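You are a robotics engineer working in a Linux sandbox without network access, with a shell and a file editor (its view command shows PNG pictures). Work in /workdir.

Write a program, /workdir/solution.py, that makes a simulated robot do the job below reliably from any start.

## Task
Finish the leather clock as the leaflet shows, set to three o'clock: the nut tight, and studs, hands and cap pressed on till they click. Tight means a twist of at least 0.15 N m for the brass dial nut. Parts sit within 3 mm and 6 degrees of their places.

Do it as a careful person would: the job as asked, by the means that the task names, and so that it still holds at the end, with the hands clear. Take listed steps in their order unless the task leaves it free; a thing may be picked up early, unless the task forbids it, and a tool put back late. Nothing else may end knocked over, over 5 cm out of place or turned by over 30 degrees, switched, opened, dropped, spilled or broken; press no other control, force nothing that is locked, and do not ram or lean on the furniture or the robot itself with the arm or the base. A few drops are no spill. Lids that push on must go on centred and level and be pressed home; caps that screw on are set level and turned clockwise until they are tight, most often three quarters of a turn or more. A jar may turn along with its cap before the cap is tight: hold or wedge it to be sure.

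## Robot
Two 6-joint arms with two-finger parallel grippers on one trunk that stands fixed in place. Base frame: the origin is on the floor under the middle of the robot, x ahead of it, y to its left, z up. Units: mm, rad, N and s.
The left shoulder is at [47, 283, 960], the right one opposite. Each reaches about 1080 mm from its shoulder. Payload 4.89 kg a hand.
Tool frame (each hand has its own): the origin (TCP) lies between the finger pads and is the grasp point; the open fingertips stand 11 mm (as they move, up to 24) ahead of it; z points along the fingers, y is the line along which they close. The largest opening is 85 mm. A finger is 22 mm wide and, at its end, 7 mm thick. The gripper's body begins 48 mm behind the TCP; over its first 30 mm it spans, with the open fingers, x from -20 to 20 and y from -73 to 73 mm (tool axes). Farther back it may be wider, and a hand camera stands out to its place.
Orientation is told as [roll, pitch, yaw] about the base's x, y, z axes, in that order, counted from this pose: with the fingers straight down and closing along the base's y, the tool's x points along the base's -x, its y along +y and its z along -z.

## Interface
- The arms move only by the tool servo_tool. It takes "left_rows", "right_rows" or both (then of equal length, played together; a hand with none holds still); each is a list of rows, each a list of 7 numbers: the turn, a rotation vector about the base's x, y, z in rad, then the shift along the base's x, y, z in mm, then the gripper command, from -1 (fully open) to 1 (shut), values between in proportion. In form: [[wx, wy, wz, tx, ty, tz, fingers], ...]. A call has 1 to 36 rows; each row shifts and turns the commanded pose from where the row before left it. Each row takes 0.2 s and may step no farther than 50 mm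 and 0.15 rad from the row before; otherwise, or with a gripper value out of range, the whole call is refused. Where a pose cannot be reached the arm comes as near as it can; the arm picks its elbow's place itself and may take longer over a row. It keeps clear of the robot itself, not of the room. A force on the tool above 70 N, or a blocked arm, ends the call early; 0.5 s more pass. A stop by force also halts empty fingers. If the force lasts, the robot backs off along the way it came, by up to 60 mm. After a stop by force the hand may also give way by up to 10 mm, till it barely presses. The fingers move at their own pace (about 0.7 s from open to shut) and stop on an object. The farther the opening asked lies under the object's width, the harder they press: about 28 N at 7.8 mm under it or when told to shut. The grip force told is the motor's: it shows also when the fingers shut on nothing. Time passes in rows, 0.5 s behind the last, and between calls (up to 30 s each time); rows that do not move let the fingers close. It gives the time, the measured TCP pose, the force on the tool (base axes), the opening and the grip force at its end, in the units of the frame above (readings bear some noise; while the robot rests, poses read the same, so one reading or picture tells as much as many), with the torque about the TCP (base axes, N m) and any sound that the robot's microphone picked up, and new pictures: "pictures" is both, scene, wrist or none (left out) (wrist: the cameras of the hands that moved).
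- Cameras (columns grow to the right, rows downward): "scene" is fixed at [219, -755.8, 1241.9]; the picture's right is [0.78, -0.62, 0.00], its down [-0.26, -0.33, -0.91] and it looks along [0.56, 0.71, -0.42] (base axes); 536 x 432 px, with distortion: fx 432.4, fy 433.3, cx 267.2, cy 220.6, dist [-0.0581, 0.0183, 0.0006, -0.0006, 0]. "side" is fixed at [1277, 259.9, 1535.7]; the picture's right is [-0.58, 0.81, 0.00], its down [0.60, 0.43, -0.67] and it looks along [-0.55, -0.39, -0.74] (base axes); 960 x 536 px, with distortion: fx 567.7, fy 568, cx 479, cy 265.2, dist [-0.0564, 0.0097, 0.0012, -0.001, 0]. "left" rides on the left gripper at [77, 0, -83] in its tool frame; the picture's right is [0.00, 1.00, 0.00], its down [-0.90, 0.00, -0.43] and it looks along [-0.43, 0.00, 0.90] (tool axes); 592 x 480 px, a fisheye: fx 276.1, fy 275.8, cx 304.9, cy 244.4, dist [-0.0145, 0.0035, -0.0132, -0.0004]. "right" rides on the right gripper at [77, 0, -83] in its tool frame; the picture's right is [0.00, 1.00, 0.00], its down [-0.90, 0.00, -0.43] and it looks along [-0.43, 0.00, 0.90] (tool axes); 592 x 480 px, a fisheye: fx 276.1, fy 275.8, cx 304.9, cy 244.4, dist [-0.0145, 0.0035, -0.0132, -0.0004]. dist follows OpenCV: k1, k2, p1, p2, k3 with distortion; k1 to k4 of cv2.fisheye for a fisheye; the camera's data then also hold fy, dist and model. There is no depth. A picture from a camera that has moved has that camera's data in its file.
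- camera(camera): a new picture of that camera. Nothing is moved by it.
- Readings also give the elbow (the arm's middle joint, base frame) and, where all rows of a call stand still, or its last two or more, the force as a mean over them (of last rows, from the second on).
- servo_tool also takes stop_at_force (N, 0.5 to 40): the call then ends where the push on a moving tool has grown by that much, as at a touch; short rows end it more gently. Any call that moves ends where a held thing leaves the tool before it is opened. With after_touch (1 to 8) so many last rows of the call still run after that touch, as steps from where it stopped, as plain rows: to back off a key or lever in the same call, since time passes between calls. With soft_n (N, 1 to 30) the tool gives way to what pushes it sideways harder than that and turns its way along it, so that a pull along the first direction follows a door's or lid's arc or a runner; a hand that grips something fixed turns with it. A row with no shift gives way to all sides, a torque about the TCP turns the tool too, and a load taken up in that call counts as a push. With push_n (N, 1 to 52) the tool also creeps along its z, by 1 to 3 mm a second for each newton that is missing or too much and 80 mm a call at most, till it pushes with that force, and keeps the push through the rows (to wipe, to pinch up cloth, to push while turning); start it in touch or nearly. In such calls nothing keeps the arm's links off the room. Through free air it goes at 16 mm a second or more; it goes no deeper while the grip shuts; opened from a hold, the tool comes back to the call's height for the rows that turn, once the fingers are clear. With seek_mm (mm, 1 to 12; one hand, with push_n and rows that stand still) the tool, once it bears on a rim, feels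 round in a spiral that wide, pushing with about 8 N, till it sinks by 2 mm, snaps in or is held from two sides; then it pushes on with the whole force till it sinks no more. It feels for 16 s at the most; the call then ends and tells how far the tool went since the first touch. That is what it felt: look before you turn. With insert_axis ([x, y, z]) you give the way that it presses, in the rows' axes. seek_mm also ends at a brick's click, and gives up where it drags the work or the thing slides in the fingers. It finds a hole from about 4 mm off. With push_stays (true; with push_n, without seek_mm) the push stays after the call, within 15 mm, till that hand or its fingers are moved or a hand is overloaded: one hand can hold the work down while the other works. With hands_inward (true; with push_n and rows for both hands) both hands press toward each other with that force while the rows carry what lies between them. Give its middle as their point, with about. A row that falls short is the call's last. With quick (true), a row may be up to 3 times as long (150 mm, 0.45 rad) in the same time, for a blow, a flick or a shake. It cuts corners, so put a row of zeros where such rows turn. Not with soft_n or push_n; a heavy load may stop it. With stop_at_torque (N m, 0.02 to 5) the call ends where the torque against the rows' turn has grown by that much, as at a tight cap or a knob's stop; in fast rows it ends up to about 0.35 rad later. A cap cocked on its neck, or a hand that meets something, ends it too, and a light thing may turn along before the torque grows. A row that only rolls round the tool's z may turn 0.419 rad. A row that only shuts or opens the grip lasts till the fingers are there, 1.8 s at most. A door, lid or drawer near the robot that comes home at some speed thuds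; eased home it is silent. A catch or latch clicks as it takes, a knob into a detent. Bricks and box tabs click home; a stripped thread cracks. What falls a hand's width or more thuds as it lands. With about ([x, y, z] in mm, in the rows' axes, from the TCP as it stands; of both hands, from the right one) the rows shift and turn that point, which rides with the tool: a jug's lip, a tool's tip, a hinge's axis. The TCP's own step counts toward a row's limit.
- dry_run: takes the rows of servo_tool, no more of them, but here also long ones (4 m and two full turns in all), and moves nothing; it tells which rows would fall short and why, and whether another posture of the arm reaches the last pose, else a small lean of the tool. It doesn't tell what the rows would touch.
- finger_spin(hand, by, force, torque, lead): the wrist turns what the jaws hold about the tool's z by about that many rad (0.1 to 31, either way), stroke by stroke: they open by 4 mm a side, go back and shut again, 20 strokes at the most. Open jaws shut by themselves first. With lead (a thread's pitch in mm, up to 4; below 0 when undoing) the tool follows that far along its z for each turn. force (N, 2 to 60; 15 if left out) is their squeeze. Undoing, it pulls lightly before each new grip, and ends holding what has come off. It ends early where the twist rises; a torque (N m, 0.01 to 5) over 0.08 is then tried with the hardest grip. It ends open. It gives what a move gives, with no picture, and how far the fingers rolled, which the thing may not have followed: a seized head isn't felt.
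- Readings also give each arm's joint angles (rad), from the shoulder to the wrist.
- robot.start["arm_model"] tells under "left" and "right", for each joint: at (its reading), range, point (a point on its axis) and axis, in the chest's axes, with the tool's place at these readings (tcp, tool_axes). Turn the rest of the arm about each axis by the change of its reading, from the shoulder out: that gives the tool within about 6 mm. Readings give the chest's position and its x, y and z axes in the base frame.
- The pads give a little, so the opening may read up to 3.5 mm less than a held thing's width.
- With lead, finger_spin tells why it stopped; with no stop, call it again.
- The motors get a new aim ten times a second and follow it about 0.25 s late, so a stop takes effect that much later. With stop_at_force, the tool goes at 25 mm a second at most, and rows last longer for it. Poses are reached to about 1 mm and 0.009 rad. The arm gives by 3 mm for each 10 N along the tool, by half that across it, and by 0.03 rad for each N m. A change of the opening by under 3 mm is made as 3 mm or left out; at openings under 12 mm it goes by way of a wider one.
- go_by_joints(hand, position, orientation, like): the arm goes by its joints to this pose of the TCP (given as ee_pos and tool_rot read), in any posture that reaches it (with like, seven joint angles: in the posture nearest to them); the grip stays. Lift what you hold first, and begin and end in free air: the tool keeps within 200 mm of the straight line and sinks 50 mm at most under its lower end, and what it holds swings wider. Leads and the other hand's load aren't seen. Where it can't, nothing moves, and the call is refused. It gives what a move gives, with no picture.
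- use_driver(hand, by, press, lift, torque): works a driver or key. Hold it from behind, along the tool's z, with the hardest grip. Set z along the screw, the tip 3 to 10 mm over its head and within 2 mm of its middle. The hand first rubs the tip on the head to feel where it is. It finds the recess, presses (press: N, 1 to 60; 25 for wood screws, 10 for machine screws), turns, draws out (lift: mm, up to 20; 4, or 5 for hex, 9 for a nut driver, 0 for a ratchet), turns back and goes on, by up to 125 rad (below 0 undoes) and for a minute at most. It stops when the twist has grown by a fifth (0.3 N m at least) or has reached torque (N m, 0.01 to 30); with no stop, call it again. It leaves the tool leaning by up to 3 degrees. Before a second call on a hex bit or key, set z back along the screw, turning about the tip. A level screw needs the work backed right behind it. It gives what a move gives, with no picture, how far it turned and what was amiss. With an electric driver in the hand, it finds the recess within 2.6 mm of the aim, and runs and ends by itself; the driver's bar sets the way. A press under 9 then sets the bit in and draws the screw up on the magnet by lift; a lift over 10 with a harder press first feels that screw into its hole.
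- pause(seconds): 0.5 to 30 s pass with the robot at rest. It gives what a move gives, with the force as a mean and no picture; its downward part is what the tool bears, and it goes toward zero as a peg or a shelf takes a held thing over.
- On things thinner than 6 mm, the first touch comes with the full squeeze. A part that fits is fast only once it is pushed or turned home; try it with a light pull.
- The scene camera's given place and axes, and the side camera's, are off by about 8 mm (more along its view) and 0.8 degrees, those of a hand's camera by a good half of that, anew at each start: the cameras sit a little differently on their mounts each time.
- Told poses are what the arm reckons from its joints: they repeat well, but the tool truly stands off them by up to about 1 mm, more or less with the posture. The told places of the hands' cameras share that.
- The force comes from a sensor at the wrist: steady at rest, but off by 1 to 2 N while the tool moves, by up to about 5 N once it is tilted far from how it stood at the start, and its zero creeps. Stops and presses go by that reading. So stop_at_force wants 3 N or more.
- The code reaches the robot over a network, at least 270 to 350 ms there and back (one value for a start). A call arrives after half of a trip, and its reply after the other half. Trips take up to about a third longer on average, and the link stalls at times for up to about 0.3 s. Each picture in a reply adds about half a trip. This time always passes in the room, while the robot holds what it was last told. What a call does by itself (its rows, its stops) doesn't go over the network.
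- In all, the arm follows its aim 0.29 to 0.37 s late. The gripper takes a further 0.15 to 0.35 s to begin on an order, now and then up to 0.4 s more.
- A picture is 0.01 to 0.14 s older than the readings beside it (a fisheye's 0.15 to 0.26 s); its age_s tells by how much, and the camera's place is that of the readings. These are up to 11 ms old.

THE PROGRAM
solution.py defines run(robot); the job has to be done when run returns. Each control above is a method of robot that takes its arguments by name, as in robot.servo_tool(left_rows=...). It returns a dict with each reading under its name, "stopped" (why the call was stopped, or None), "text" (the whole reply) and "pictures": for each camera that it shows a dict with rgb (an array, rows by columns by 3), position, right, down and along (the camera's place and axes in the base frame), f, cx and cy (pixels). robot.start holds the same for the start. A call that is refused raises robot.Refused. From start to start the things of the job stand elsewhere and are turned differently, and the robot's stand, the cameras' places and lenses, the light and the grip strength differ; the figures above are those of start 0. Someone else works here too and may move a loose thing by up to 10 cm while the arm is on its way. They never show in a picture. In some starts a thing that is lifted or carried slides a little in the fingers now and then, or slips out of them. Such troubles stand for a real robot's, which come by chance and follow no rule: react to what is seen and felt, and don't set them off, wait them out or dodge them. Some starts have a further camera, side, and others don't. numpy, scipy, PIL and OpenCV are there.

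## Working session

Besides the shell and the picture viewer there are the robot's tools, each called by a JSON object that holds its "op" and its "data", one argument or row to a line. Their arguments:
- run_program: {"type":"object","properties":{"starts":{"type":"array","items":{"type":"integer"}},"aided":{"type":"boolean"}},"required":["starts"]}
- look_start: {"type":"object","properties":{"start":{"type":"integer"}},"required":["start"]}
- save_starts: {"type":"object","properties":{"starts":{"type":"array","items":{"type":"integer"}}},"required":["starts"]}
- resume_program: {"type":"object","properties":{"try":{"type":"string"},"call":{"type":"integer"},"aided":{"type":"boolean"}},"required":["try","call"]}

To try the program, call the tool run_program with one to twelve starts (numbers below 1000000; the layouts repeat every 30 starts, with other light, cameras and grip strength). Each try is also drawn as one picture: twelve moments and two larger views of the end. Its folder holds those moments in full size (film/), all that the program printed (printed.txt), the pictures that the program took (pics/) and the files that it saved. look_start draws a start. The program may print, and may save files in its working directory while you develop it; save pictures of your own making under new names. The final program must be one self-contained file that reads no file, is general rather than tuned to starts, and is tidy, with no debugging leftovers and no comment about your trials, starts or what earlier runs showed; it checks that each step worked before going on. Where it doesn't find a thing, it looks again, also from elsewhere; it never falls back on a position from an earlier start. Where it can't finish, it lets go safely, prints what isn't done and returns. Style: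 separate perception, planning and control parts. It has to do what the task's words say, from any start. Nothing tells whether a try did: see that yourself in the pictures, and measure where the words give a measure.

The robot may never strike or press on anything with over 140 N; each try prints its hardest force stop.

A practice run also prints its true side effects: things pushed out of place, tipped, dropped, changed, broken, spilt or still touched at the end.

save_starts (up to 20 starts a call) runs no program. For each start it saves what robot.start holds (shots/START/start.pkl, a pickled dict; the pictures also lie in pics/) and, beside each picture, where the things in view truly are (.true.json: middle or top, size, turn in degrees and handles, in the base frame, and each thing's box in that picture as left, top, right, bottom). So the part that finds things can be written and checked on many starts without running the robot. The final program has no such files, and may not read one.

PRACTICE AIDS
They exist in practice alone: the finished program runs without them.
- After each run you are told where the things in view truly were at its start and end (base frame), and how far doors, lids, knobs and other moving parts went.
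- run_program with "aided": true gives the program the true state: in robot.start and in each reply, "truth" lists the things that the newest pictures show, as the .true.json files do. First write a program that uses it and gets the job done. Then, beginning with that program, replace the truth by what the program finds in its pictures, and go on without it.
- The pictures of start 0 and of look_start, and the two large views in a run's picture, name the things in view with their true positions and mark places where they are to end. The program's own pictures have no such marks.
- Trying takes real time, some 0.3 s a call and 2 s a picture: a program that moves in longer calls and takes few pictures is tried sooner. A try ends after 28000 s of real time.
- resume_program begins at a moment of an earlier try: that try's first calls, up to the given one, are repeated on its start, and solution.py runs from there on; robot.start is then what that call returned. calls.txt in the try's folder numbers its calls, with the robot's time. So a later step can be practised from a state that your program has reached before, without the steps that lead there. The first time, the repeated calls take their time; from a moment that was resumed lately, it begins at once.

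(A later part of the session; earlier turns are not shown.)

```bash
cd /workdir; for d in runs/*; do if grep -q "spin " $d/printed.txt 2>/dev/null; then echo $d; grep "^left go\|^left spin" $d/printed.txt | cut -c1-150 | tail -42; fi; done | head -60; cat dev/e10.py dev/e11.py | head -70
```

```text
runs/009_start0
left go [790.1 -97.5 807.4] -> [790.1 -97.5 807.3] rot err 0.0010 F [0.2, 0.3, 0.0] M [-0.05, 0.02, 0.0] w 54.1 27.8 None t 37.5 {}
left go [790.1 -97.5 805.9] -> [790.5 -97.5 806. ] rot err 0.0010 F [-0.6, -0.3, 0.0] M [0.03, -0.09, 0.01] w 54.1 27.3 None t 39.1 {}
left go [790.1 -97.5 804.4] -> [790.5 -97.5 804.3] rot err 0.0010 F [0.0, 0.0, 0.2] M [0.01, 0.0, 0.01] w 54.1 27.7 None t 40.7 {}
left go [790.1 -97.5 802.9] -> [790.3 -97.4 803. ] rot err 0.0010 F [0.5, 0.2, 0.0] M [-0.03, 0.07, 0.02] w 54.1 27.9 None t 42.3 {}
left go [790.1 -97.5 801.4] -> [790.5 -97.4 801.2] rot err 0.0010 F [0.3, 0.3, -0.4] M [-0.04, 0.02, 0.01] w 54.1 27.3 None t 43.9 {}
left go [790.1 -97.5 799.9] -> [790.3 -97.5 800.1] rot err 0.0010 F [0.0, 0.0, -0.7] M [0.01, -0.01, 0.01] w 54.1 27.7 None t 45.5 {}
left go [790.1 -97.5 798.4] -> [790.2 -97.2 798. ] rot err 0.0010 F [-0.2, 0.0, -0.4] M [-0.01, -0.03, 0.01] w 54.1 27.8 None t 47.2 {}
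left go [790.1 -97.5 796.9] -> [790.6 -97.5 797.1] rot err 0.0010 F [-0.2, -0.5, -0.4] M [0.06, -0.05, -0.01] w 54.1 27.8 None t 48.8 {}
left go [790.1 -97.5 795.4] -> [790.4 -97.5 795. ] rot err 0.0010 F [-0.3, 0.0, 0.1] M [0.01, -0.04, 0.0] w 54.1 27.7 None t 50.5 {}
left go [790.1 -97.5 793.9] -> [790.4 -97.5 794.3] rot err 0.0000 F [-0.1, -0.6, 0.4] M [0.1, -0.04, 0.0] w 54.1 28.6 None t 52.2 {}
left go [790.1 -97.5 792.4] -> [790.4 -97.5 794.3] rot err 0.0000 F [-1.0, -0.3, 3.8] M [0.14, -0.03, 0.01] w 54.1 27.4 None t 53.9 {}
left go [790.1 -97.5 790.9] -> [790.4 -97.5 794.3] rot err 0.0000 F [-1.3, 0.2, 5.6] M [0.09, 0.0, 0.02] w 54.1 27.8 None t 55.5 {}
left go [790.1 -97.5 789.4] -> [790.4 -97.5 794.2] rot err 0.0020 F [-2.0, 0.7, 9.5] M [0.12, 0.04, 0.01] w 54.1 27.8 None t 57.1 {}
left go [790.1 -97.5 789.4] -> [790.5 -97.5 794.2] rot err 0.0020 F [-0.5, -0.6, 0.3] M [0.09, -0.07, 0.01] w 66.0 0.1 None t 61.3 {}
left go [790.1 -97.5 860. ] -> [789.9 -97.2 858.5] rot err 0.0022 F [0.1, 0.3, -0.2] M [-0.05, 0.0, 0.0] w 66.0 0.1 None t 62.8 {}
left go [781.  261.3 860. ] -> [780.9 261.7 859.3] rot err 0.0022 F [-0.4, -0.4, 0.1] M [0.05, -0.06, 0.0] w 40.1 0.1 None t 65.7 {}
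left go [781.  261.3 770.5] -> [781.1 261.4 769.5] rot err 0.0022 F [-0.1, -0.9, 0.4] M [0.13, 0.0, 0.01] w 40.1 0.1 None t 68.2 {}
left go [780.9 261.  770.1] -> [781.  261.4 769.5] rot err 0.0022 F [-0.1, -0.8, 0.4] M [0.11, -0.02, 0.01] w 40.1 0.1 None t 70.2 {}
left go [780.9 260.8 769.8] -> [780.4 260.6 769.4] rot err 0.0022 F [-0.6, -0.1, -0.3] M [0.02, -0.09, 0.01] w 40.1 0.1 None t 71.6 {}
left go [781.2 261.2 769.7] -> [781.  261.5 769.5] rot err 0.0022 F [0.0, -0.2, -0.2] M [0.01, 0.0, 0.01] w 40.1 0.0 None t 73.0 {}
left go [781.1 260.8 769.6] -> [781.7 260.6 769.3] rot err 0.0022 F [0.2, -0.4, 0.3] M [0.05, 0.02, 0.01] w 40.1 0.0 None t 74.4 {}
left go [780.6 261.2 769.5] -> [780.4 260.5 769.5] rot err 0.0022 F [0.1, 0.0, 0.1] M [0.0, 0.03, 0.01] w 40.1 0.2 None t 75.8 {}
left go [780.5 260.9 769.5] -> [780.4 260.5 769.7] rot err 0.0022 F [0.2, -0.2, 0.5] M [0.0, 0.04, 0.01] w 26.9 28.0 None t 77.5 {}
left go [781.  261.3 860. ] -> [780.7 261.5 859.7] rot err 0.0022 F [0.0, 0.0, -0.8] M [0.01, 0.01, 0.0] w 26.9 28.0 None t 80.8 {}
left go [790.1 -97.5 860. ] -> [789.4 -97.4 860.5] rot err 0.0020 F [-0.5, 0.3, 0.3] M [-0.05, -0.07, 0.01] w 26.9 27.4 None t 83.7 {}
left go [790.1 -97.5 843.5] -> [790.1 -98.2 842.7] rot err 0.0020 F [0.0, 0.0, -0.6] M [0.0, -0.01, 0.03] w 26.9 27.6 None t 85.1 {}
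left go [789.7 -97.5 843.2] -> [789.5 -97.5 842.9] rot err 0.0022 F [-0.1, -0.2, -0.8] M [0.02, -0.02, 0.02] w 26.9 27.5 None t 87.2 {}
left go [789.9 -97.9 843.1] -> [789.4 -97.5 842.9] rot err 0.0020 F [-0.3, -0.1, -0.4] M [0.0, -0.06, 0.02] w 26.9 27.5 None t 88.6 {}
left go [790.  -98.2 843. ] -> [790.3 -98.  842.5] rot err 0.0020 F [-0.3, -0.5, -0.7] M [0.06, -0.06, 0.01] w 26.9 27.8 None t 90.1 {}
left go [789.5 -98.1 842.8] -> [790.3 -97.9 842.7] rot err 0.0022 F [-0.1, -0.6, -0.5] M [0.07, -0.03, 0.01] w 26.9 27.7 None t 91.5 {}
left go [789.3 -98.  842.8] -> [789.4 -97.6 843.8] rot err 0.0022 F [0.3, -0.3, -0.4] M [0.04, 0.02, 0.02] w 26.9 28.1 None t 92.8 {}
left go [790.1 -97.5 819.5] -> [789.8 -97.2 819. ] rot err 0.0022 F [0.2, -0.5, 0.0] M [0.06, 0.03, 0.03] w 26.9 28.2 None t 97.0 {}
left go [790.1 -97.5 818. ] -> [789.6 -97.1 817.8] rot err 0.0022 F [-0.1, 0.0, -0.7] M [-0.01, -0.01, 0.03] w 26.9 27.8 None t 98.7 {}
left go [790.1 -97.5 816.5] -> [789.5 -97.2 816.2] rot err 0.0022 F [0.0, -0.2, -0.4] M [0.0, 0.02, 0.03] w 26.9 27.7 None t 100.3 {}
left go [790.1 -97.5 815. ] -> [789.2 -97.4 814.2] rot err 0.0010 F [-0.8, -1.5, -0.5] M [0.0, 0.09, 0.01] w 26.9 28.0 None t 102.0 {}
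left go [790.1 -97.5 813.5] -> [789.4 -97.4 812.6] rot err 0.0022 F [-1.1, 0.4, -0.5] M [-0.09, -0.04, 0.01] w 26.9 27.6 None t 103.6 {}
left go [790.1 -97.5 812. ] -> [789.4 -97.4 812.6] rot err 0.0010 F [-2.7, -1.3, 1.5] M [-0.05, -0.03, 0.02] w 26.9 28.0 None t 105.2 {}
left go [790.1 -97.5 810.5] -> [789.4 -97.4 812.6] rot err 0.0022 F [-1.3, 0.1, 3.5] M [-0.03, 0.05, 0.0] w 26.9 28.1 None t 106.8 {}
left go [790.1 -97.5 809. ] -> [789.4 -97.3 812.6] rot err 0.0054 F [-2.8, 0.9, 7.1] M [-0.08, -0.04, -0.02] w 26.9 27.5 None t 108.4 {}
left spin [789.8 -97.7 811.9] -> [789.8 -97.7 811.9] rot err 0.0000 F [0.1, -0.5, 0.1] M [0.07, 0.01, 0.01] w 40.5 0.1 None t 154.6 {'fingers rolled':
left spin [790.1 -97.4 810.1] -> [790.1 -97.4 810.1] rot err 0.0000 F [-0.1, 0.3, 0.4] M [-0.05, -0.01, 0.0] w 40.5 0.1 None t 211.0 {'fingers rolled'
left spin [789.7 -97.6 807.8] -> [789.7 -97.6 807.8] rot err 0.0000 F [-0.2, -0.3, -0.7] M [0.04, -0.03, 0.01] w 39.1 0.0 None t 268.4 {'fingers rolle
def run(robot):
    R=Arm(robot,'right'); L=Arm(robot,'left'); R.quiet=L.quiet=1
    c=np.array([790.1,-97.5,773.5])
    def pick(A,p,yaw,w0,z,w):
        Rm=Rz(np.radians(yaw))@R0
        A.go([*p,860],Rm,gw(w0)); A.shot('pre%d'%w); A.go([*p,z+tip(w)],step=15,hold=1); A.align(p); A.grip(0); A.shot('g%d'%w); print('width',A.r[A.side+'_width']); A.go([*p,860])
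    def down(A,n,fmax,st=1.5):
        for i in range(n):
            A.r=robot.servo_tool(**{A.side+'_rows':[[0,0,0,0,0,-st,1],[0,0,0,0,0,0,1],[0,0,0,0,0,0,1]]})
            print(' z',A.p, 'F',A.r[A.side+'_force'],A.r.get('heard'))
            if A.r[A.side+'_force'][2]>fmax or A.r.get('heard'): break
        A.r=robot.servo_tool(**{A.side+'_rows':[[0,0,0,0,0,A.r[A.side+'_force'][2]/2.2,1],[0,0,0,0,0,0,1],[0,0,0,0,0,0,1]]}); A.sync(); print(' rel',A.p,A.r[A.side+'_force'])
    down(R,14,32); R.grip(30); R.go([c[0],c[1],860]); R.shot('hour_done')
    print([(t['name'],t['centre'],t['foot_top_z']) for t in robot.camera(camera='right')['truth'] if 'hand' in t['name']])
    R.go([665,-304,860],Rz(np.radians(-54.4))@R0); R.shot('min_look')
    R.go([900,-412,860],R0); R.shot('cap_look')
def run(robot):
    R=Arm(robot,'right'); L=Arm(robot,'left'); R.quiet=L.quiet=1
    c=np.array([790.1,-97.5,773.5])
    def down(A,n,fmax,st=1.5):
        for i in range(n):
            A.r=robot.servo_tool(**{A.side+'_rows':[[0,0,0,0,0,-st,A.g],[0,0,0,0,0,0,A.g],[0,0,0,0,0,0,A.g]]})
            print(' z',A.p, 'F',A.r[A.side+'_force'],A.r.get('heard'))
            if A.r[A.side+'_force'][2]>fmax or A.r.get('heard'): break
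        A.r=robot.servo_tool(**{A.side+'_rows':[[0,0,0,0,0,A.r[A.side+'_force'][2]/2.2,A.g],[0,0,0,0,0,0,A.g],[0,0,0,0,0,0,A.g]]}); A.sync(); print(' rel',A.p,A.r[A.side+'_force'])
    R.go([c[0],c[1],860],Rz(-np.pi/2)@R0,gw(8.5)); R.go([c[0],c[1],840],hold=1); R.align(c);print(R.r['right_width']); R.go([c[0],c[1],827],hold=1); R.shot('pr')
    down(R,16,42); R.go([c[0],c[1],860]); R.shot('hour_done')
    print([(t['name'],t['centre'],t['foot_top_z']) for t in robot.camera(camera='right')['truth'] if 'hand' in t['name']])
```

```bash
cd /workdir; ls; ls src dev; wc -l src/*; cat src/a_geom.py src/b_view.py
```

```text
dev
pics
runs
shots
solution.py
src
start0
v
dev:
base.py
cache1.pkl
cache11.pkl
cache13.pkl
cache14.pkl
cache15.pkl
cache17.pkl
cache2.pkl
cache22.pkl
cache26.pkl
cache27.pkl
cache28.pkl
cache3.pkl
cache5.pkl
cache7.pkl
cache9.pkl
cal0.py
cal1.py
e1.py
e10.py
e11.py
e12.py
e2.py
e3.py
e4.py
e5.py
e6.py
e7.py
e8.py
e9.py
fd.sh
find_test.py
fit_report.py
fit_test.py
ft.sh
lib.py
sheet.py
show.py
t1.py
t2.py
t3.py
tools.py
truth.py

src:
a_geom.py
b_view.py
c1_bench.py
c2_parts.py
c3_dial.py
d_hand.py
  107 src/a_geom.py
  173 src/b_view.py
  162 src/c1_bench.py
  361 src/c2_parts.py
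   16 src/c3_dial.py
   84 src/d_hand.py
  903 total
import numpy as np
import cv2
from numpy.lib.stride_tricks import sliding_window_view
from scipy.ndimage import map_coordinates
from scipy.optimize import least_squares, linear_sum_assignment, minimize
from scipy.spatial.transform import Rotation

UP = np.array([0.0, 0.0, 1.0])
DOWNWARD = np.diag([-1.0, 1.0, -1.0])
MIRROR = np.diag([1.0, -1.0, 1.0])
SIDES = ("right", "left")


def unit(v):
    v = np.asarray(v, float)
    return v / np.maximum(np.linalg.norm(v, axis=-1, keepdims=True), 1e-9)


def turn(vector):
    return Rotation.from_rotvec(vector).as_matrix()


def turn_between(first, second):
    return Rotation.from_matrix(second @ np.swapaxes(first, -1, -2)).as_rotvec()


def about(axis, angle):
    return turn(np.multiply.outer(angle, np.eye(3)[axis]))


def heading(angle):
    angle = np.asarray(angle, float)
    return np.stack([np.cos(angle), np.sin(angle), np.zeros_like(angle)], -1)


def bearing(v):
    return np.arctan2(v[..., 1], v[..., 0])


def wrap(angle, period=2 * np.pi):
    return (angle + period / 2) % period - period / 2


def ramp(value, zero, one):
    return np.clip((value - zero) / (one - zero), 0, 1)


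def frame(z, x):
    """Axes with the given z and an x as near to the given one as can be."""
    z = unit(z)
    x = unit(x - z * np.sum(z * x, -1, keepdims=True))
    return np.stack(np.broadcast_arrays(x, np.cross(z, x), z), -1)


class Pose:
    def __init__(self, p, R):
        self.p, self.R = np.array(p, float), np.array(R, float)

    def __matmul__(self, other):
        return Pose(self.p + self.R @ other.p, self.R @ other.R)

    def inverse(self):
        return Pose(-self.R.T @ self.p, self.R.T)

    def apply(self, points):
        return np.asarray(points) @ self.R.T + self.p

    def shifted(self, offset):
        return Pose(self.p + offset, self.R)


BASE = np.array([60.0, -420.0, 960.0])
UPPER_ARM, FOREARM, SIDE_STEP, WRIST_LINK, HAND_LENGTH = 425.0, 392.0, 134.0, 100.0, 242.0
JOINT_LOW = np.array([-2.96, -1.65, 0.035, -1.15, -2.96, -3.05])
JOINT_HIGH = np.array([2.96, 1.95, 2.86, 4.76, 2.96, 3.05])
CAMERA_MOUNT = Pose([76.9, 0.0, -83.3], np.array([[0, 1, 0], [-0.9028, 0, -0.43], [-0.43, 0, 0.9028]]).T)


def fingertip(width):
    """How far the fingertips stand ahead of the TCP at this opening."""
    return np.sqrt(57.5 ** 2 - (37 - (85.4 - width) / 2) ** 2) - 33


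def joints_for(side, p, R):
    """Joint angles for tool poses, and how far (rad) the nearest joint stays from its limit."""
    if side == "left":
        p, R = p @ MIRROR, MIRROR @ R @ MIRROR
    wrist = p - HAND_LENGTH * R[..., :, 2] - BASE
    out = np.maximum(np.hypot(wrist[..., 0], wrist[..., 1]), SIDE_STEP + 1)
    swing = bearing(wrist) - np.arcsin(SIDE_STEP / out)
    M = about(2, -swing) @ R @ DOWNWARD
    pitch = np.arctan2(M[..., 0, 2], M[..., 2, 2])
    r = np.sqrt(out ** 2 - SIDE_STEP ** 2) - WRIST_LINK * np.cos(pitch)
    h = wrist[..., 2] + WRIST_LINK * np.sin(pitch)
    stretch = (r * r + h * h - UPPER_ARM ** 2 - FOREARM ** 2) / (2 * UPPER_ARM * FOREARM)
    elbow = np.arccos(np.clip(stretch, -1, 1))
    shoulder = np.arctan2(r, h) - np.arctan2(FOREARM * np.sin(elbow), UPPER_ARM + FOREARM * np.cos(elbow))
    q = np.stack([swing, shoulder, elbow, shoulder + elbow - pitch, np.pi / 2 + np.arcsin(np.clip(M[..., 1, 2], -1, 1)),
                  np.arctan2(-M[..., 1, 0], M[..., 1, 1])], -1)
    room = np.minimum(q - JOINT_LOW, JOINT_HIGH - q).min(-1)
    return q, np.minimum(room, 1.2 - np.abs(q[..., 4] - np.pi / 2)) - np.maximum(stretch - 1, 0)


def tool_axes_for(side, q):
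    pitch = q[..., 1] + q[..., 2] - q[..., 3]
    R = about(2, q[..., 0]) @ about(1, pitch) @ about(0, np.pi / 2 - q[..., 4]) @ about(2, -q[..., 5]) @ DOWNWARD
    return MIRROR @ R @ MIRROR if side == "left" else R


def gripper_pieces(width):
    """Convex pieces (corner points in tool axes) that enclose the gripper at this opening."""
    tip, half = fingertip(width), width / 2
    pieces = []
    for s in (-1, 1):
        for corners in (
                [(11, half, tip), (11, half + 7, tip), (11, half + 7, tip - 38), (11, half, tip - 38)],
                [(11, half + 7, tip - 3), (11, half + 13.5, tip - 7), (11, half + 15, tip - 30), (11, half + 7, tip - 38)],
                [(14, half + 14, tip - 26), (14, half + 32, tip - 42), (14, half + 32, tip - 57), (20, half, tip - 57),
                 (20, half, tip - 36)],
                [(20, half + 32, tip - 50), (20, 75, -52), (20, 75, -92), (20, 0, -92), (20, 0, -48), (20, half, tip - 50)]):
            pieces.append(np.array([(k * x, s * y, z) for x, y, z in corners for k in (-1, 1)]))
    ring = 39 * heading(np.arange(12) * np.pi / 6)
    pieces.append(np.vstack([ring + [0, 0, -62], ring + [0, 0, -200]]))
    for low, high in (((30, -20, -117), (102, 20, -77)), ((-57, -20, -122), (-30, 20, -77))):
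        pieces.append(np.array([(x, y, z) for x in (low[0], high[0]) for y in (low[1], high[1]) for z in (low[2], high[2])]))
    return pieces


class View:
    """A hand camera's picture with the pose it was taken from."""

    def __init__(self, picture, width, mount, tint=(0, 0)):
        self.tint, self.materials = tint, None
        self.rgb = np.asarray(picture["rgb"], np.float32)
        self.focal = np.array([picture["f"], picture["fy"]])
        self.centre = np.array([picture["cx"], picture["cy"]])
        self.dist = np.array(picture["dist"], float)
        self.told = Pose(picture["position"], np.array([picture["right"], picture["down"], picture["along"]]).T)
        self.width = width
        self.set_mount(mount)

    def set_mount(self, mount):
        self.pose = self.told @ mount
        self.tool = self.told @ CAMERA_MOUNT.inverse()
        rows, cols = np.indices(self.rgb.shape[:2])
        self.clear = (np.hypot(cols - self.centre[0], rows - self.centre[1]) < 280).astype(np.uint8)
        for piece in gripper_pieces(self.width)[:8]:
            edges = (piece[:, None, None] + np.linspace(0, 1, 5)[:, None] * (piece[None, :, None] - piece[:, None, None]))
            outline = cv2.convexHull(self.project(self.tool.apply(edges.reshape(-1, 3))).astype(np.float32))
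            cv2.fillConvexPoly(self.clear, np.round(outline).astype(np.int32), 0)
        self.clear[410:] = 0
        self.clear = cv2.erode(self.clear, np.ones((7, 7), np.uint8), borderValue=0)

    def bent(self, angle):
        a = angle * angle
        return angle * (1 + a * (self.dist[0] + a * (self.dist[1] + a * (self.dist[2] + a * self.dist[3]))))

    def project(self, points, pose=None):
        pose = pose or self.pose
        c = (points - pose.p) @ pose.R
        off_axis = np.hypot(c[..., 0], c[..., 1]) + 1e-9
        angle = np.arctan2(off_axis, c[..., 2])
        radius = self.bent(np.minimum(angle, 1.3)) + np.maximum(angle - 1.3, 0)
        return c[..., :2] * (radius / off_axis)[..., None] * self.focal + self.centre

    def covered_by(self, corners):
        """The pixels inside a flat outline."""
        steps = np.linspace(0, 1, 40, endpoint=False)[:, None]
        outline = np.vstack([a + steps * (b - a) for a, b in zip(corners, np.roll(corners, -1, 0))])
        return cv2.fillPoly(np.zeros(self.clear.shape, np.uint8), [np.round(self.project(outline)).astype(np.int32)], 1)

    def on_level(self, pixels, height):
        """Where the rays through these pixels meet a level plane."""
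        m = (pixels - self.centre) / self.focal
        radius = np.linalg.norm(m, axis=-1, keepdims=True) + 1e-9
        angle = radius
        for _ in range(6):
            angle = angle - (self.bent(angle) - radius)
        rays = np.concatenate([m / radius * np.sin(angle), np.cos(angle)], -1) @ self.pose.R.T
        return self.pose.p + rays * ((height - self.pose.p[2]) / np.minimum(rays[..., 2], -1e-3))[..., None]

    def sample(self, points, image=None):
        """Colours at a grid of points, and which of them the gripper does not hide."""
        uv = self.project(points).astype(np.float32)
        u, v = uv[..., 0].copy(), uv[..., 1].copy()
        return (cv2.remap(self.rgb if image is None else image, u, v, cv2.INTER_LINEAR),
                cv2.remap(self.clear, u, v, cv2.INTER_NEAREST) > 0)


def level_grid(xs, ys, height):
    return np.stack(np.broadcast_arrays(np.asarray(xs)[:, None], np.asarray(ys)[None, :], height), -1).astype(float)


def disc(radius):
    return cv2.getStructuringElement(cv2.MORPH_ELLIPSE, (2 * int(radius) + 1,) * 2)


def blur(image, sigma):
    return cv2.GaussianBlur(np.asarray(image, np.float32), (0, 0), sigma)


def dark_spots(view):
    """Pixel positions of small dark spots on bright orange ground."""
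    red = view.rgb[..., 0]
    ground = cv2.morphologyEx(blur(view.rgb, 0.8), cv2.MORPH_CLOSE, disc(9))
    depth = 1 - red / np.maximum(ground[..., 0], 1)
    spots = (depth > 0.5) & (ground[..., 0] > 60) & (ground[..., 0] > 1.3 * ground[..., 2]) & (view.clear > 0)
    count, labels, stats, _ = cv2.connectedComponentsWithStats(spots.astype(np.uint8))
    found = []
    for i in range(1, count):
        x, y, w, h, area = stats[i]
        if 3 <= area < 250 and area > 0.55 * w * h and max(w, h) < 3 * min(w, h):
            box = np.s_[y - 1:y + h + 1, x - 1:x + w + 1]
            weight = cv2.dilate((labels[box] == i).astype(np.uint8), np.ones((3, 3))) * np.clip(depth[box] - 0.2, 0, 0.55)
            rows, cols = np.indices(weight.shape)
            found.append([x - 1 + np.average(cols, weights=weight), y - 1 + np.average(rows, weights=weight)])
    return np.array(found).reshape(-1, 2)


DIAL_RADIUS, HOLE_CIRCLE, DIAL_HEIGHT = 115.0, 86.0, 30.0
HOUR = np.pi / 6


def hole_places(centre, angle):
    """The twelve holes, clockwise from twelve o'clock."""
    return centre + HOLE_CIRCLE * heading(angle - np.arange(12) * HOUR)


def find_hole_ring(view):
    """Centre and turn of the dial's ring of holes in one picture, its height from the ring's size."""
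    level = view.pose.p[2] - 300
    spots = view.on_level(dark_spots(view), level) @ [1, 1j, 0]
    first, second = np.nonzero(~np.eye(len(spots), dtype=bool))
    if len(first) < 12:
        return None
    step = np.exp(2j * HOUR)
    centres = (spots[second] - step * spots[first]) / (1 - step)
    arms = spots[first] - centres
    rings = centres[:, None] + arms[:, None] * np.exp(1j * HOUR * np.arange(12))
    misses = np.abs(rings[:, :, None] - spots).min(2) / np.abs(arms)[:, None]
    votes = np.clip(1 - (misses / 0.08) ** 2, 0, 1).sum(1) * (np.abs(arms) > 40) * (np.abs(arms) < 220)
    best = votes.argmax()
    if votes[best] < 6:
        return None
    seen = np.array([centres[best].real, centres[best].imag, level])
    return view.pose.p + (seen - view.pose.p) * HOLE_CIRCLE / abs(arms[best]), np.angle(arms[best])


def calibrate(views, height=None):
    """The camera's true seat on its hand and the dial's height, from several looks at the dial's holes."""
    pairs, rings = [], []
    for view in views:
        ring = find_hole_ring(view)
        if ring is None:
            continue
        same = [i for i, other in enumerate(rings)
                if np.linalg.norm((ring[0] - other[0])[:2]) < 15 and abs(wrap(ring[1] - other[1], HOUR)) < 0.04]
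        if not same:
            rings.append(ring)
        which = same[-1] if same else len(rings) - 1
        spots = dark_spots(view)
        places = hole_places(ring[0], rings[which][1] + wrap(ring[1] - rings[which][1], HOUR))
        gaps = np.linalg.norm(view.project(places)[:, None] - spots, axis=2)
        seen = gaps.min(1) < 12
        pairs.append((view, which, seen, spots[gaps.argmin(1)][seen]))
    if len(pairs) - len(rings) < 3:
        return None

    def misfit(x):
        mount = Pose(x[:3], turn(x[3:6] / 300))
        holes = [hole_places([a, b, height or x[6]], angle / 100) for a, b, angle in x[7:].reshape(-1, 3)]
        return np.concatenate([(view.project(holes[which][seen], view.told @ mount) - spots).ravel()
                               for view, which, seen, spots in pairs] + [x[:6] * 0.02])

    first = np.r_[np.zeros(6), rings[0][0][2], np.ravel([[*centre[:2], 100 * angle] for centre, angle in rings])]
    fit = least_squares(misfit, first, loss="soft_l1", f_scale=0.5)
    ends = np.cumsum([2 * seen.sum() for _, _, seen, _ in pairs])
    if max(np.median(np.abs(part)) for part in np.split(fit.fun, ends)[:-1]) > 0.8:
        return None
    return Pose(fit.x[:3], turn(fit.x[3:6] / 300)), np.r_[fit.x[-3:-1], height or fit.x[6]]
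```

```bash
cd /workdir; cat src/c1_bench.py src/c3_dial.py src/d_hand.py
```

```text
MAT_DEPTH, MAT_HALF, MAT_THICKNESS = 350.0, 370.0, 8.5
MAT = (0, 342.5, -MAT_HALF, MAT_HALF, 0)
RAIL = (342.5, MAT_DEPTH, -MAT_HALF, MAT_HALF, 26)
BOARDS = ((180, 285.5, 160, 310, 12.5), (180, 285.5, -310, -160, 12.5))
BOARD_HOLES = level_grid((205, 260), (-285, -235, -185, 185, 235, 285), 4).reshape(-1, 3)
LABEL = (8, 35.5, -75, 75, 0)
TAB = (105, 137, -12, 12, 10 - DIAL_HEIGHT)
SHAFT_HEIGHT = 40.0
WOOD_WARMTH = 0.58
SILVER, BLACK, BRASS, RED, TEAL = range(5)


def corners_of(block):
    near, far, right, left, top = block
    return np.array([(near, right, top), (far, right, top), (far, left, top), (near, left, top)], float)


class Relief:
    """Heights over the work area, one cell a millimetre."""
    XS, YS = np.arange(300.0, 1250), np.arange(-800.0, 800)
    CORNER = np.array([XS[0], YS[0]])

    def __init__(self, heights):
        self.heights = np.array(heights, np.float32)

    def cells(self, points):
        return (np.clip(points[..., 0] - (self.XS[0] - 0.5), 0, len(self.XS) - 1).astype(np.int32),
                np.clip(points[..., 1] - (self.YS[0] - 0.5), 0, len(self.YS) - 1).astype(np.int32))

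    def at(self, points):
        return self.heights[self.cells(points)]

    def add_flat(self, corners):
        inside = cv2.fillConvexPoly(np.zeros(self.heights.shape, np.uint8),
                                    np.round(8 * (corners[:, :2] - self.CORNER)[:, ::-1]).astype(np.int32), 1, shift=3)
        np.maximum(self.heights, inside * np.float32(corners[0, 2]), out=self.heights)

    def add_points(self, points):
        for offset in level_grid((-0.5, 0.5), (-0.5, 0.5), 0).reshape(-1, 3):
            np.maximum.at(self.heights, self.cells(points + offset), points[:, 2].astype(np.float32))

    def grown(self, margin):
        return Relief((cv2.dilate if margin > 0 else cv2.erode)(self.heights, disc(abs(margin))))

    def hides(self, points, eye):
        """Which points of a level grid are hidden from the eye, or seen against the floor."""
        slant = ((eye - points) / (eye[2] - points[..., 2:])).astype(np.float32)
        hidden = self.at(points - 10 * slant) < points[..., 2] - 100
        for rise in (1, 5, 10, 15, 20, 26, 33):
            hidden |= self.at(points + rise * slant) > points[..., 2] + rise
        return hidden


def chroma(rgb):
    """How warm and how pink a colour is, whatever its brightness."""
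    red, green, blue = np.moveaxis(np.log(rgb + 8), -1, 0)
    return np.stack([red - blue, red + blue - 2 * green], -1)


def surroundings(image, low, high):
    """The median of each pixel's wide neighbourhood, held between two values."""
    return low + cv2.medianBlur((255 * ramp(image, low, high)).astype(np.uint8), 61) * np.float32((high - low) / 255)


def mat_tint(views, dial_centre):
    """The chroma that one camera gives to the mat around the dial."""
    ring = dial_centre - DIAL_HEIGHT * UP + np.arange(125, 160, 3)[:, None, None] * heading(np.arange(0, 6.28, 0.05))
    colours = np.concatenate([rgb[seen] for rgb, seen in (view.sample(ring) for view in views)])
    tints = chroma(colours[colours.max(1) <= max(245, np.percentile(colours.max(1), 15))])
    return np.median(tints[tints[:, 0] < np.percentile(tints[:, 0], 20) + 0.15], 0).astype(np.float32)


def mean_over(views, images, grid, steepest=0.6, relief=None):
    """What the views agree on over a level grid, and how much they saw of each cell."""
    total, weight = 0.0, 1e-3
    for view, image in zip(views, images):
        values, seen = view.sample(grid, image)
        share = seen * ramp(unit(view.pose.p - grid)[..., 2], steepest, 1)
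        if relief:
            share *= ~relief.hides(grid, view.pose.p)
        total, weight = total + np.atleast_3d(values) * share[..., None], weight + share
    return (total / weight[..., None]).astype(np.float32), weight


def find_mat(views, level):
    """The pose of the middle of the mat's front edge, or None."""
    xs, ys = np.arange(450.0, 1150, 2), np.arange(-750.0, 750, 2)
    green = [ramp(chroma(view.rgb)[..., 0] - view.tint[0], WOOD_WARMTH, 0) for view in views]
    green = mean_over(views, green, level_grid(xs, ys, level))[0][..., 0]
    _, labels, stats, _ = cv2.connectedComponentsWithStats(cv2.morphologyEx((green > 0.6).astype(np.uint8), cv2.MORPH_OPEN, disc(2)))
    if len(stats) < 2:
        return None
    middle, _, angle = cv2.minAreaRect(np.argwhere(labels == 1 + stats[1:, 4].argmax()).astype(np.float32))
    t = np.linspace(-1, 1, 100)
    rims = [np.c_[np.r_[0 * t - out, 170 + 160 * t, 170 + 160 * t],
                  np.r_[360 * t, 0 * t + MAT_HALF + out, 0 * t - MAT_HALF - out], np.zeros(300)] for out in (3, -3)]

    def contrast(x, image):
        cells = (Pose([x[0], x[1], 0], about(2, x[2] / 300)).apply(rims)[..., :2] - [xs[0], ys[0]]) / 2
        outside, inside = map_coordinates(image, np.moveaxis(cells, -1, 0), order=1).mean(1)
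        return outside - inside

    angle = wrap(np.radians(angle), np.pi / 2)
    x = np.r_[[xs[0], ys[0]] + 2 * np.array(middle) - MAT[1] / 2 * heading(angle)[:2], 300 * angle]
    for sigma in (6, 2, 0.8):
        fit = minimize(contrast, x, (blur(green, sigma),), "Nelder-Mead",
                       options={"initial_simplex": x + 2 * sigma * np.eye(4, 3), "xatol": 0.05})
        x = fit.x
    return Pose([x[0], x[1], level], about(2, x[2] / 300)) if fit.fun < -0.45 else None


class Bench:
    """The table and the mat with its rail and boards: all that stays where it is."""

    def __init__(self, pose, views):
        self.pose, self.level, self.table = pose, pose.p[2], pose.p[2] - MAT_THICKNESS
        xs = pose.p[0] + np.arange(-160.0, -8)
        grid = level_grid(xs, pose.p[1] + np.arange(-400.0, 400, 4), self.table)
        light = np.median(mean_over(views, [np.log(view.rgb[..., 0] + 8) for view in views], grid)[0][..., 0], 1)
        self.table_edge = xs[2 + np.argmax(light[4:] - light[:-4])]
        self.ground = Relief(np.repeat((self.table * (Relief.XS >= self.table_edge))[:, None], len(Relief.YS), 1))
        for block in (MAT, RAIL) + BOARDS:
            self.ground.add_flat(pose.apply(corners_of(block)))
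        self.sunk, self.swollen = self.ground.grown(-2), self.ground.grown(2)
        for hole in pose.apply(BOARD_HOLES):
            self.sunk.heights[self.sunk.cells(hole + level_grid(range(-5, 6), range(-5, 6), 0))] = hole[2]
        self.clutter = self.sheets = np.zeros_like(self.ground.heights)

    def beyond_mat(self, points):
        """How far points lie outside the mat."""
        local = self.pose.inverse().apply(points)
        return np.linalg.norm(np.maximum(np.abs(local[..., :2] - [MAT_DEPTH / 2, 0]) - [MAT_DEPTH / 2, MAT_HALF], 0), axis=-1)

    def covers(self, view, block, margin):
        inside = view.covered_by(self.pose.apply(corners_of(block)))
        return (cv2.dilate if margin > 0 else cv2.erode)(inside, disc(abs(margin))) > 0

    def materials(self, view):
        """For each pixel, how much it looks like each of the parts' materials and unlike the bench."""
        if view.materials is not None:
            return view.materials
        rgb = blur(view.rgb, 0.7)
        warm, pink = np.moveaxis(chroma(rgb) - view.tint, -1, 0)
        shade = (rgb[..., 0] + 4) / (surroundings(rgb[..., 0], 0, 255) + 4)
        on_mat = self.covers(view, MAT, 4) & ~self.covers(view, BOARDS[0], -3) & ~self.covers(view, BOARDS[1], -3)
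        grey = ramp(warm, surroundings(np.where(on_mat, 1, warm), 0.3, WOOD_WARMTH) - 0.06, 0.1)
        neutral = np.where(on_mat, np.minimum(ramp(pink - surroundings(pink, 0, 0.1), 0.005, 0.11), 1.5 * grey), grey)
        label = self.covers(view, LABEL, 2) & (view.clear > 0)
        if label.any():
            paper = np.median(warm[label])
            dimmed = ramp(rgb[label, 1], 240, 190) * (np.median(rgb[label, 0]) > 250)
            neutral[label] = np.maximum(ramp(warm[label], paper - 0.02, paper - 0.13), dimmed) * ramp(pink[label], 0, 0.08)
        neutral *= ramp(pink, 0.4, 0.28) * ramp(pink, -0.2, -0.05)
        dark = ramp(shade, 0.8, 0.45) * np.maximum(ramp(warm, 0.55, 0.35) * ramp(pink, -0.2, 0.03), ramp(shade, 0.5, 0.3))
        glint = ramp(rgb[..., 0], 238, 250) * ramp(shade, 1.0, 1.1)
        view.materials = np.dstack([
            neutral * ramp(shade, 0.4, 0.65), np.maximum(dark, 0.6 * neutral),
            np.maximum(ramp(pink, -0.04, -0.24) * ramp(warm, 0.1, 0.35), 0.6 * glint), ramp(pink, 0.2, 0.5) * ramp(warm, 0.1, 0.3),
            ramp(warm, -0.1, -0.5) * ramp(pink, 0, -0.2)]).astype(np.float32)
        return view.materials


class Dial:
    def __init__(self, centre, noon):
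        self.centre, self.noon = np.array(centre, float), noon

    @property
    def pose(self):
        """Its face's middle, with x toward twelve o'clock."""
        return Pose(self.centre, about(2, self.noon))

    def draw(self, relief):
        circle = heading(np.arange(48) * np.pi / 24)
        relief.add_flat(self.centre + DIAL_RADIUS * circle)
        relief.add_flat(self.centre + 3 * circle + SHAFT_HEIGHT * UP)
        relief.add_flat(self.pose.apply(corners_of(TAB)))


class Hand:
    """One arm with its gripper and camera."""

    def __init__(self, robot, side):
        self.robot, self.side = robot, side
        self.reading = robot.start
        self.aim = self.told
        self.opening = 85.0 if self.read("grip_force") < 5 else 0.0
        self.offset = np.zeros(3)
        self.mount = Pose(np.zeros(3), np.eye(3))
        self.sounds = []
        self.stopped = None

    def read(self, name):
        return np.array(self.reading[f"{self.side}_{name}"], float)

    @property
    def told(self):
        return Pose(self.read("ee_pos"), Rotation.from_euler("xyz", self.read("tool_rot")).as_matrix() @ DOWNWARD)

    @property
    def pose(self):
        """The tool's pose, in keeping with where its camera was last told to be."""
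        return self.told.shifted(self.offset)

    @property
    def width(self):
        return float(self.read("width"))

    @property
    def force(self):
        return self.read("mean force" if f"{self.side}_mean force" in self.reading else "force")

    def note(self, reply):
        self.reading = reply
        self.stopped = reply["stopped"]
        if reply.get("heard"):
            self.sounds.append(str(reply["heard"]))
        return reply

    def play(self, steps, **options):
        """Sends steps (turn and shift) in as few calls as can be."""
        fingers = float(np.clip(1 - 2 * self.opening / 85, -1, 1))
        rows = [[float(v) for v in step] + [fingers] for step in steps]
        for first in range(0, len(rows), 36):
            self.note(self.robot.servo_tool(**{f"{self.side}_rows": rows[first:first + 36]}, **options))
            if self.stopped:
                break
        if self.stopped or options.get("push_n"):
            self.aim = self.told

    def follow(self, poses, step=45.0, rest=0, free=True, **options):
        steps = []
        for pose in poses:
            pose = pose.shifted(-self.offset)
            move = np.r_[turn_between(self.aim.R, pose.R), pose.p - self.aim.p]
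            count = int(max(1, np.ceil(np.linalg.norm(move[:3]) / 0.145), np.ceil(np.linalg.norm(move[3:]) / step)))
            steps += [move / count] * count
            self.aim = pose
        self.play(steps + [np.zeros(6)] * rest, **options)
        if free:
            told = self.told
            self.aim = Pose(self.aim.p + 0.4 * (told.p - self.aim.p), turn(0.3 * turn_between(self.aim.R, told.R)) @ self.aim.R)
        return not self.stopped

    def settle(self, pose, tolerance=0.35, tries=3):
        """Works off what the arm falls short of a pose."""
        for _ in range(tries):
            error = pose.p - self.pose.p
            if np.linalg.norm(error) < tolerance or np.linalg.norm(error) > 6:
                break
            self.follow([Pose(self.aim.p + self.offset + error, pose.R)], rest=1)

    def grip(self, opening):
        self.opening = opening
        self.play([np.zeros(6)])

    def look(self):
        picture = self.robot.camera(camera=self.side)["pictures"][self.side]
        told = Pose(picture["position"], np.array([picture["right"], picture["down"], picture["along"]]).T)
        self.offset = (told @ CAMERA_MOUNT.inverse()).p - self.told.p
        return picture, told
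```

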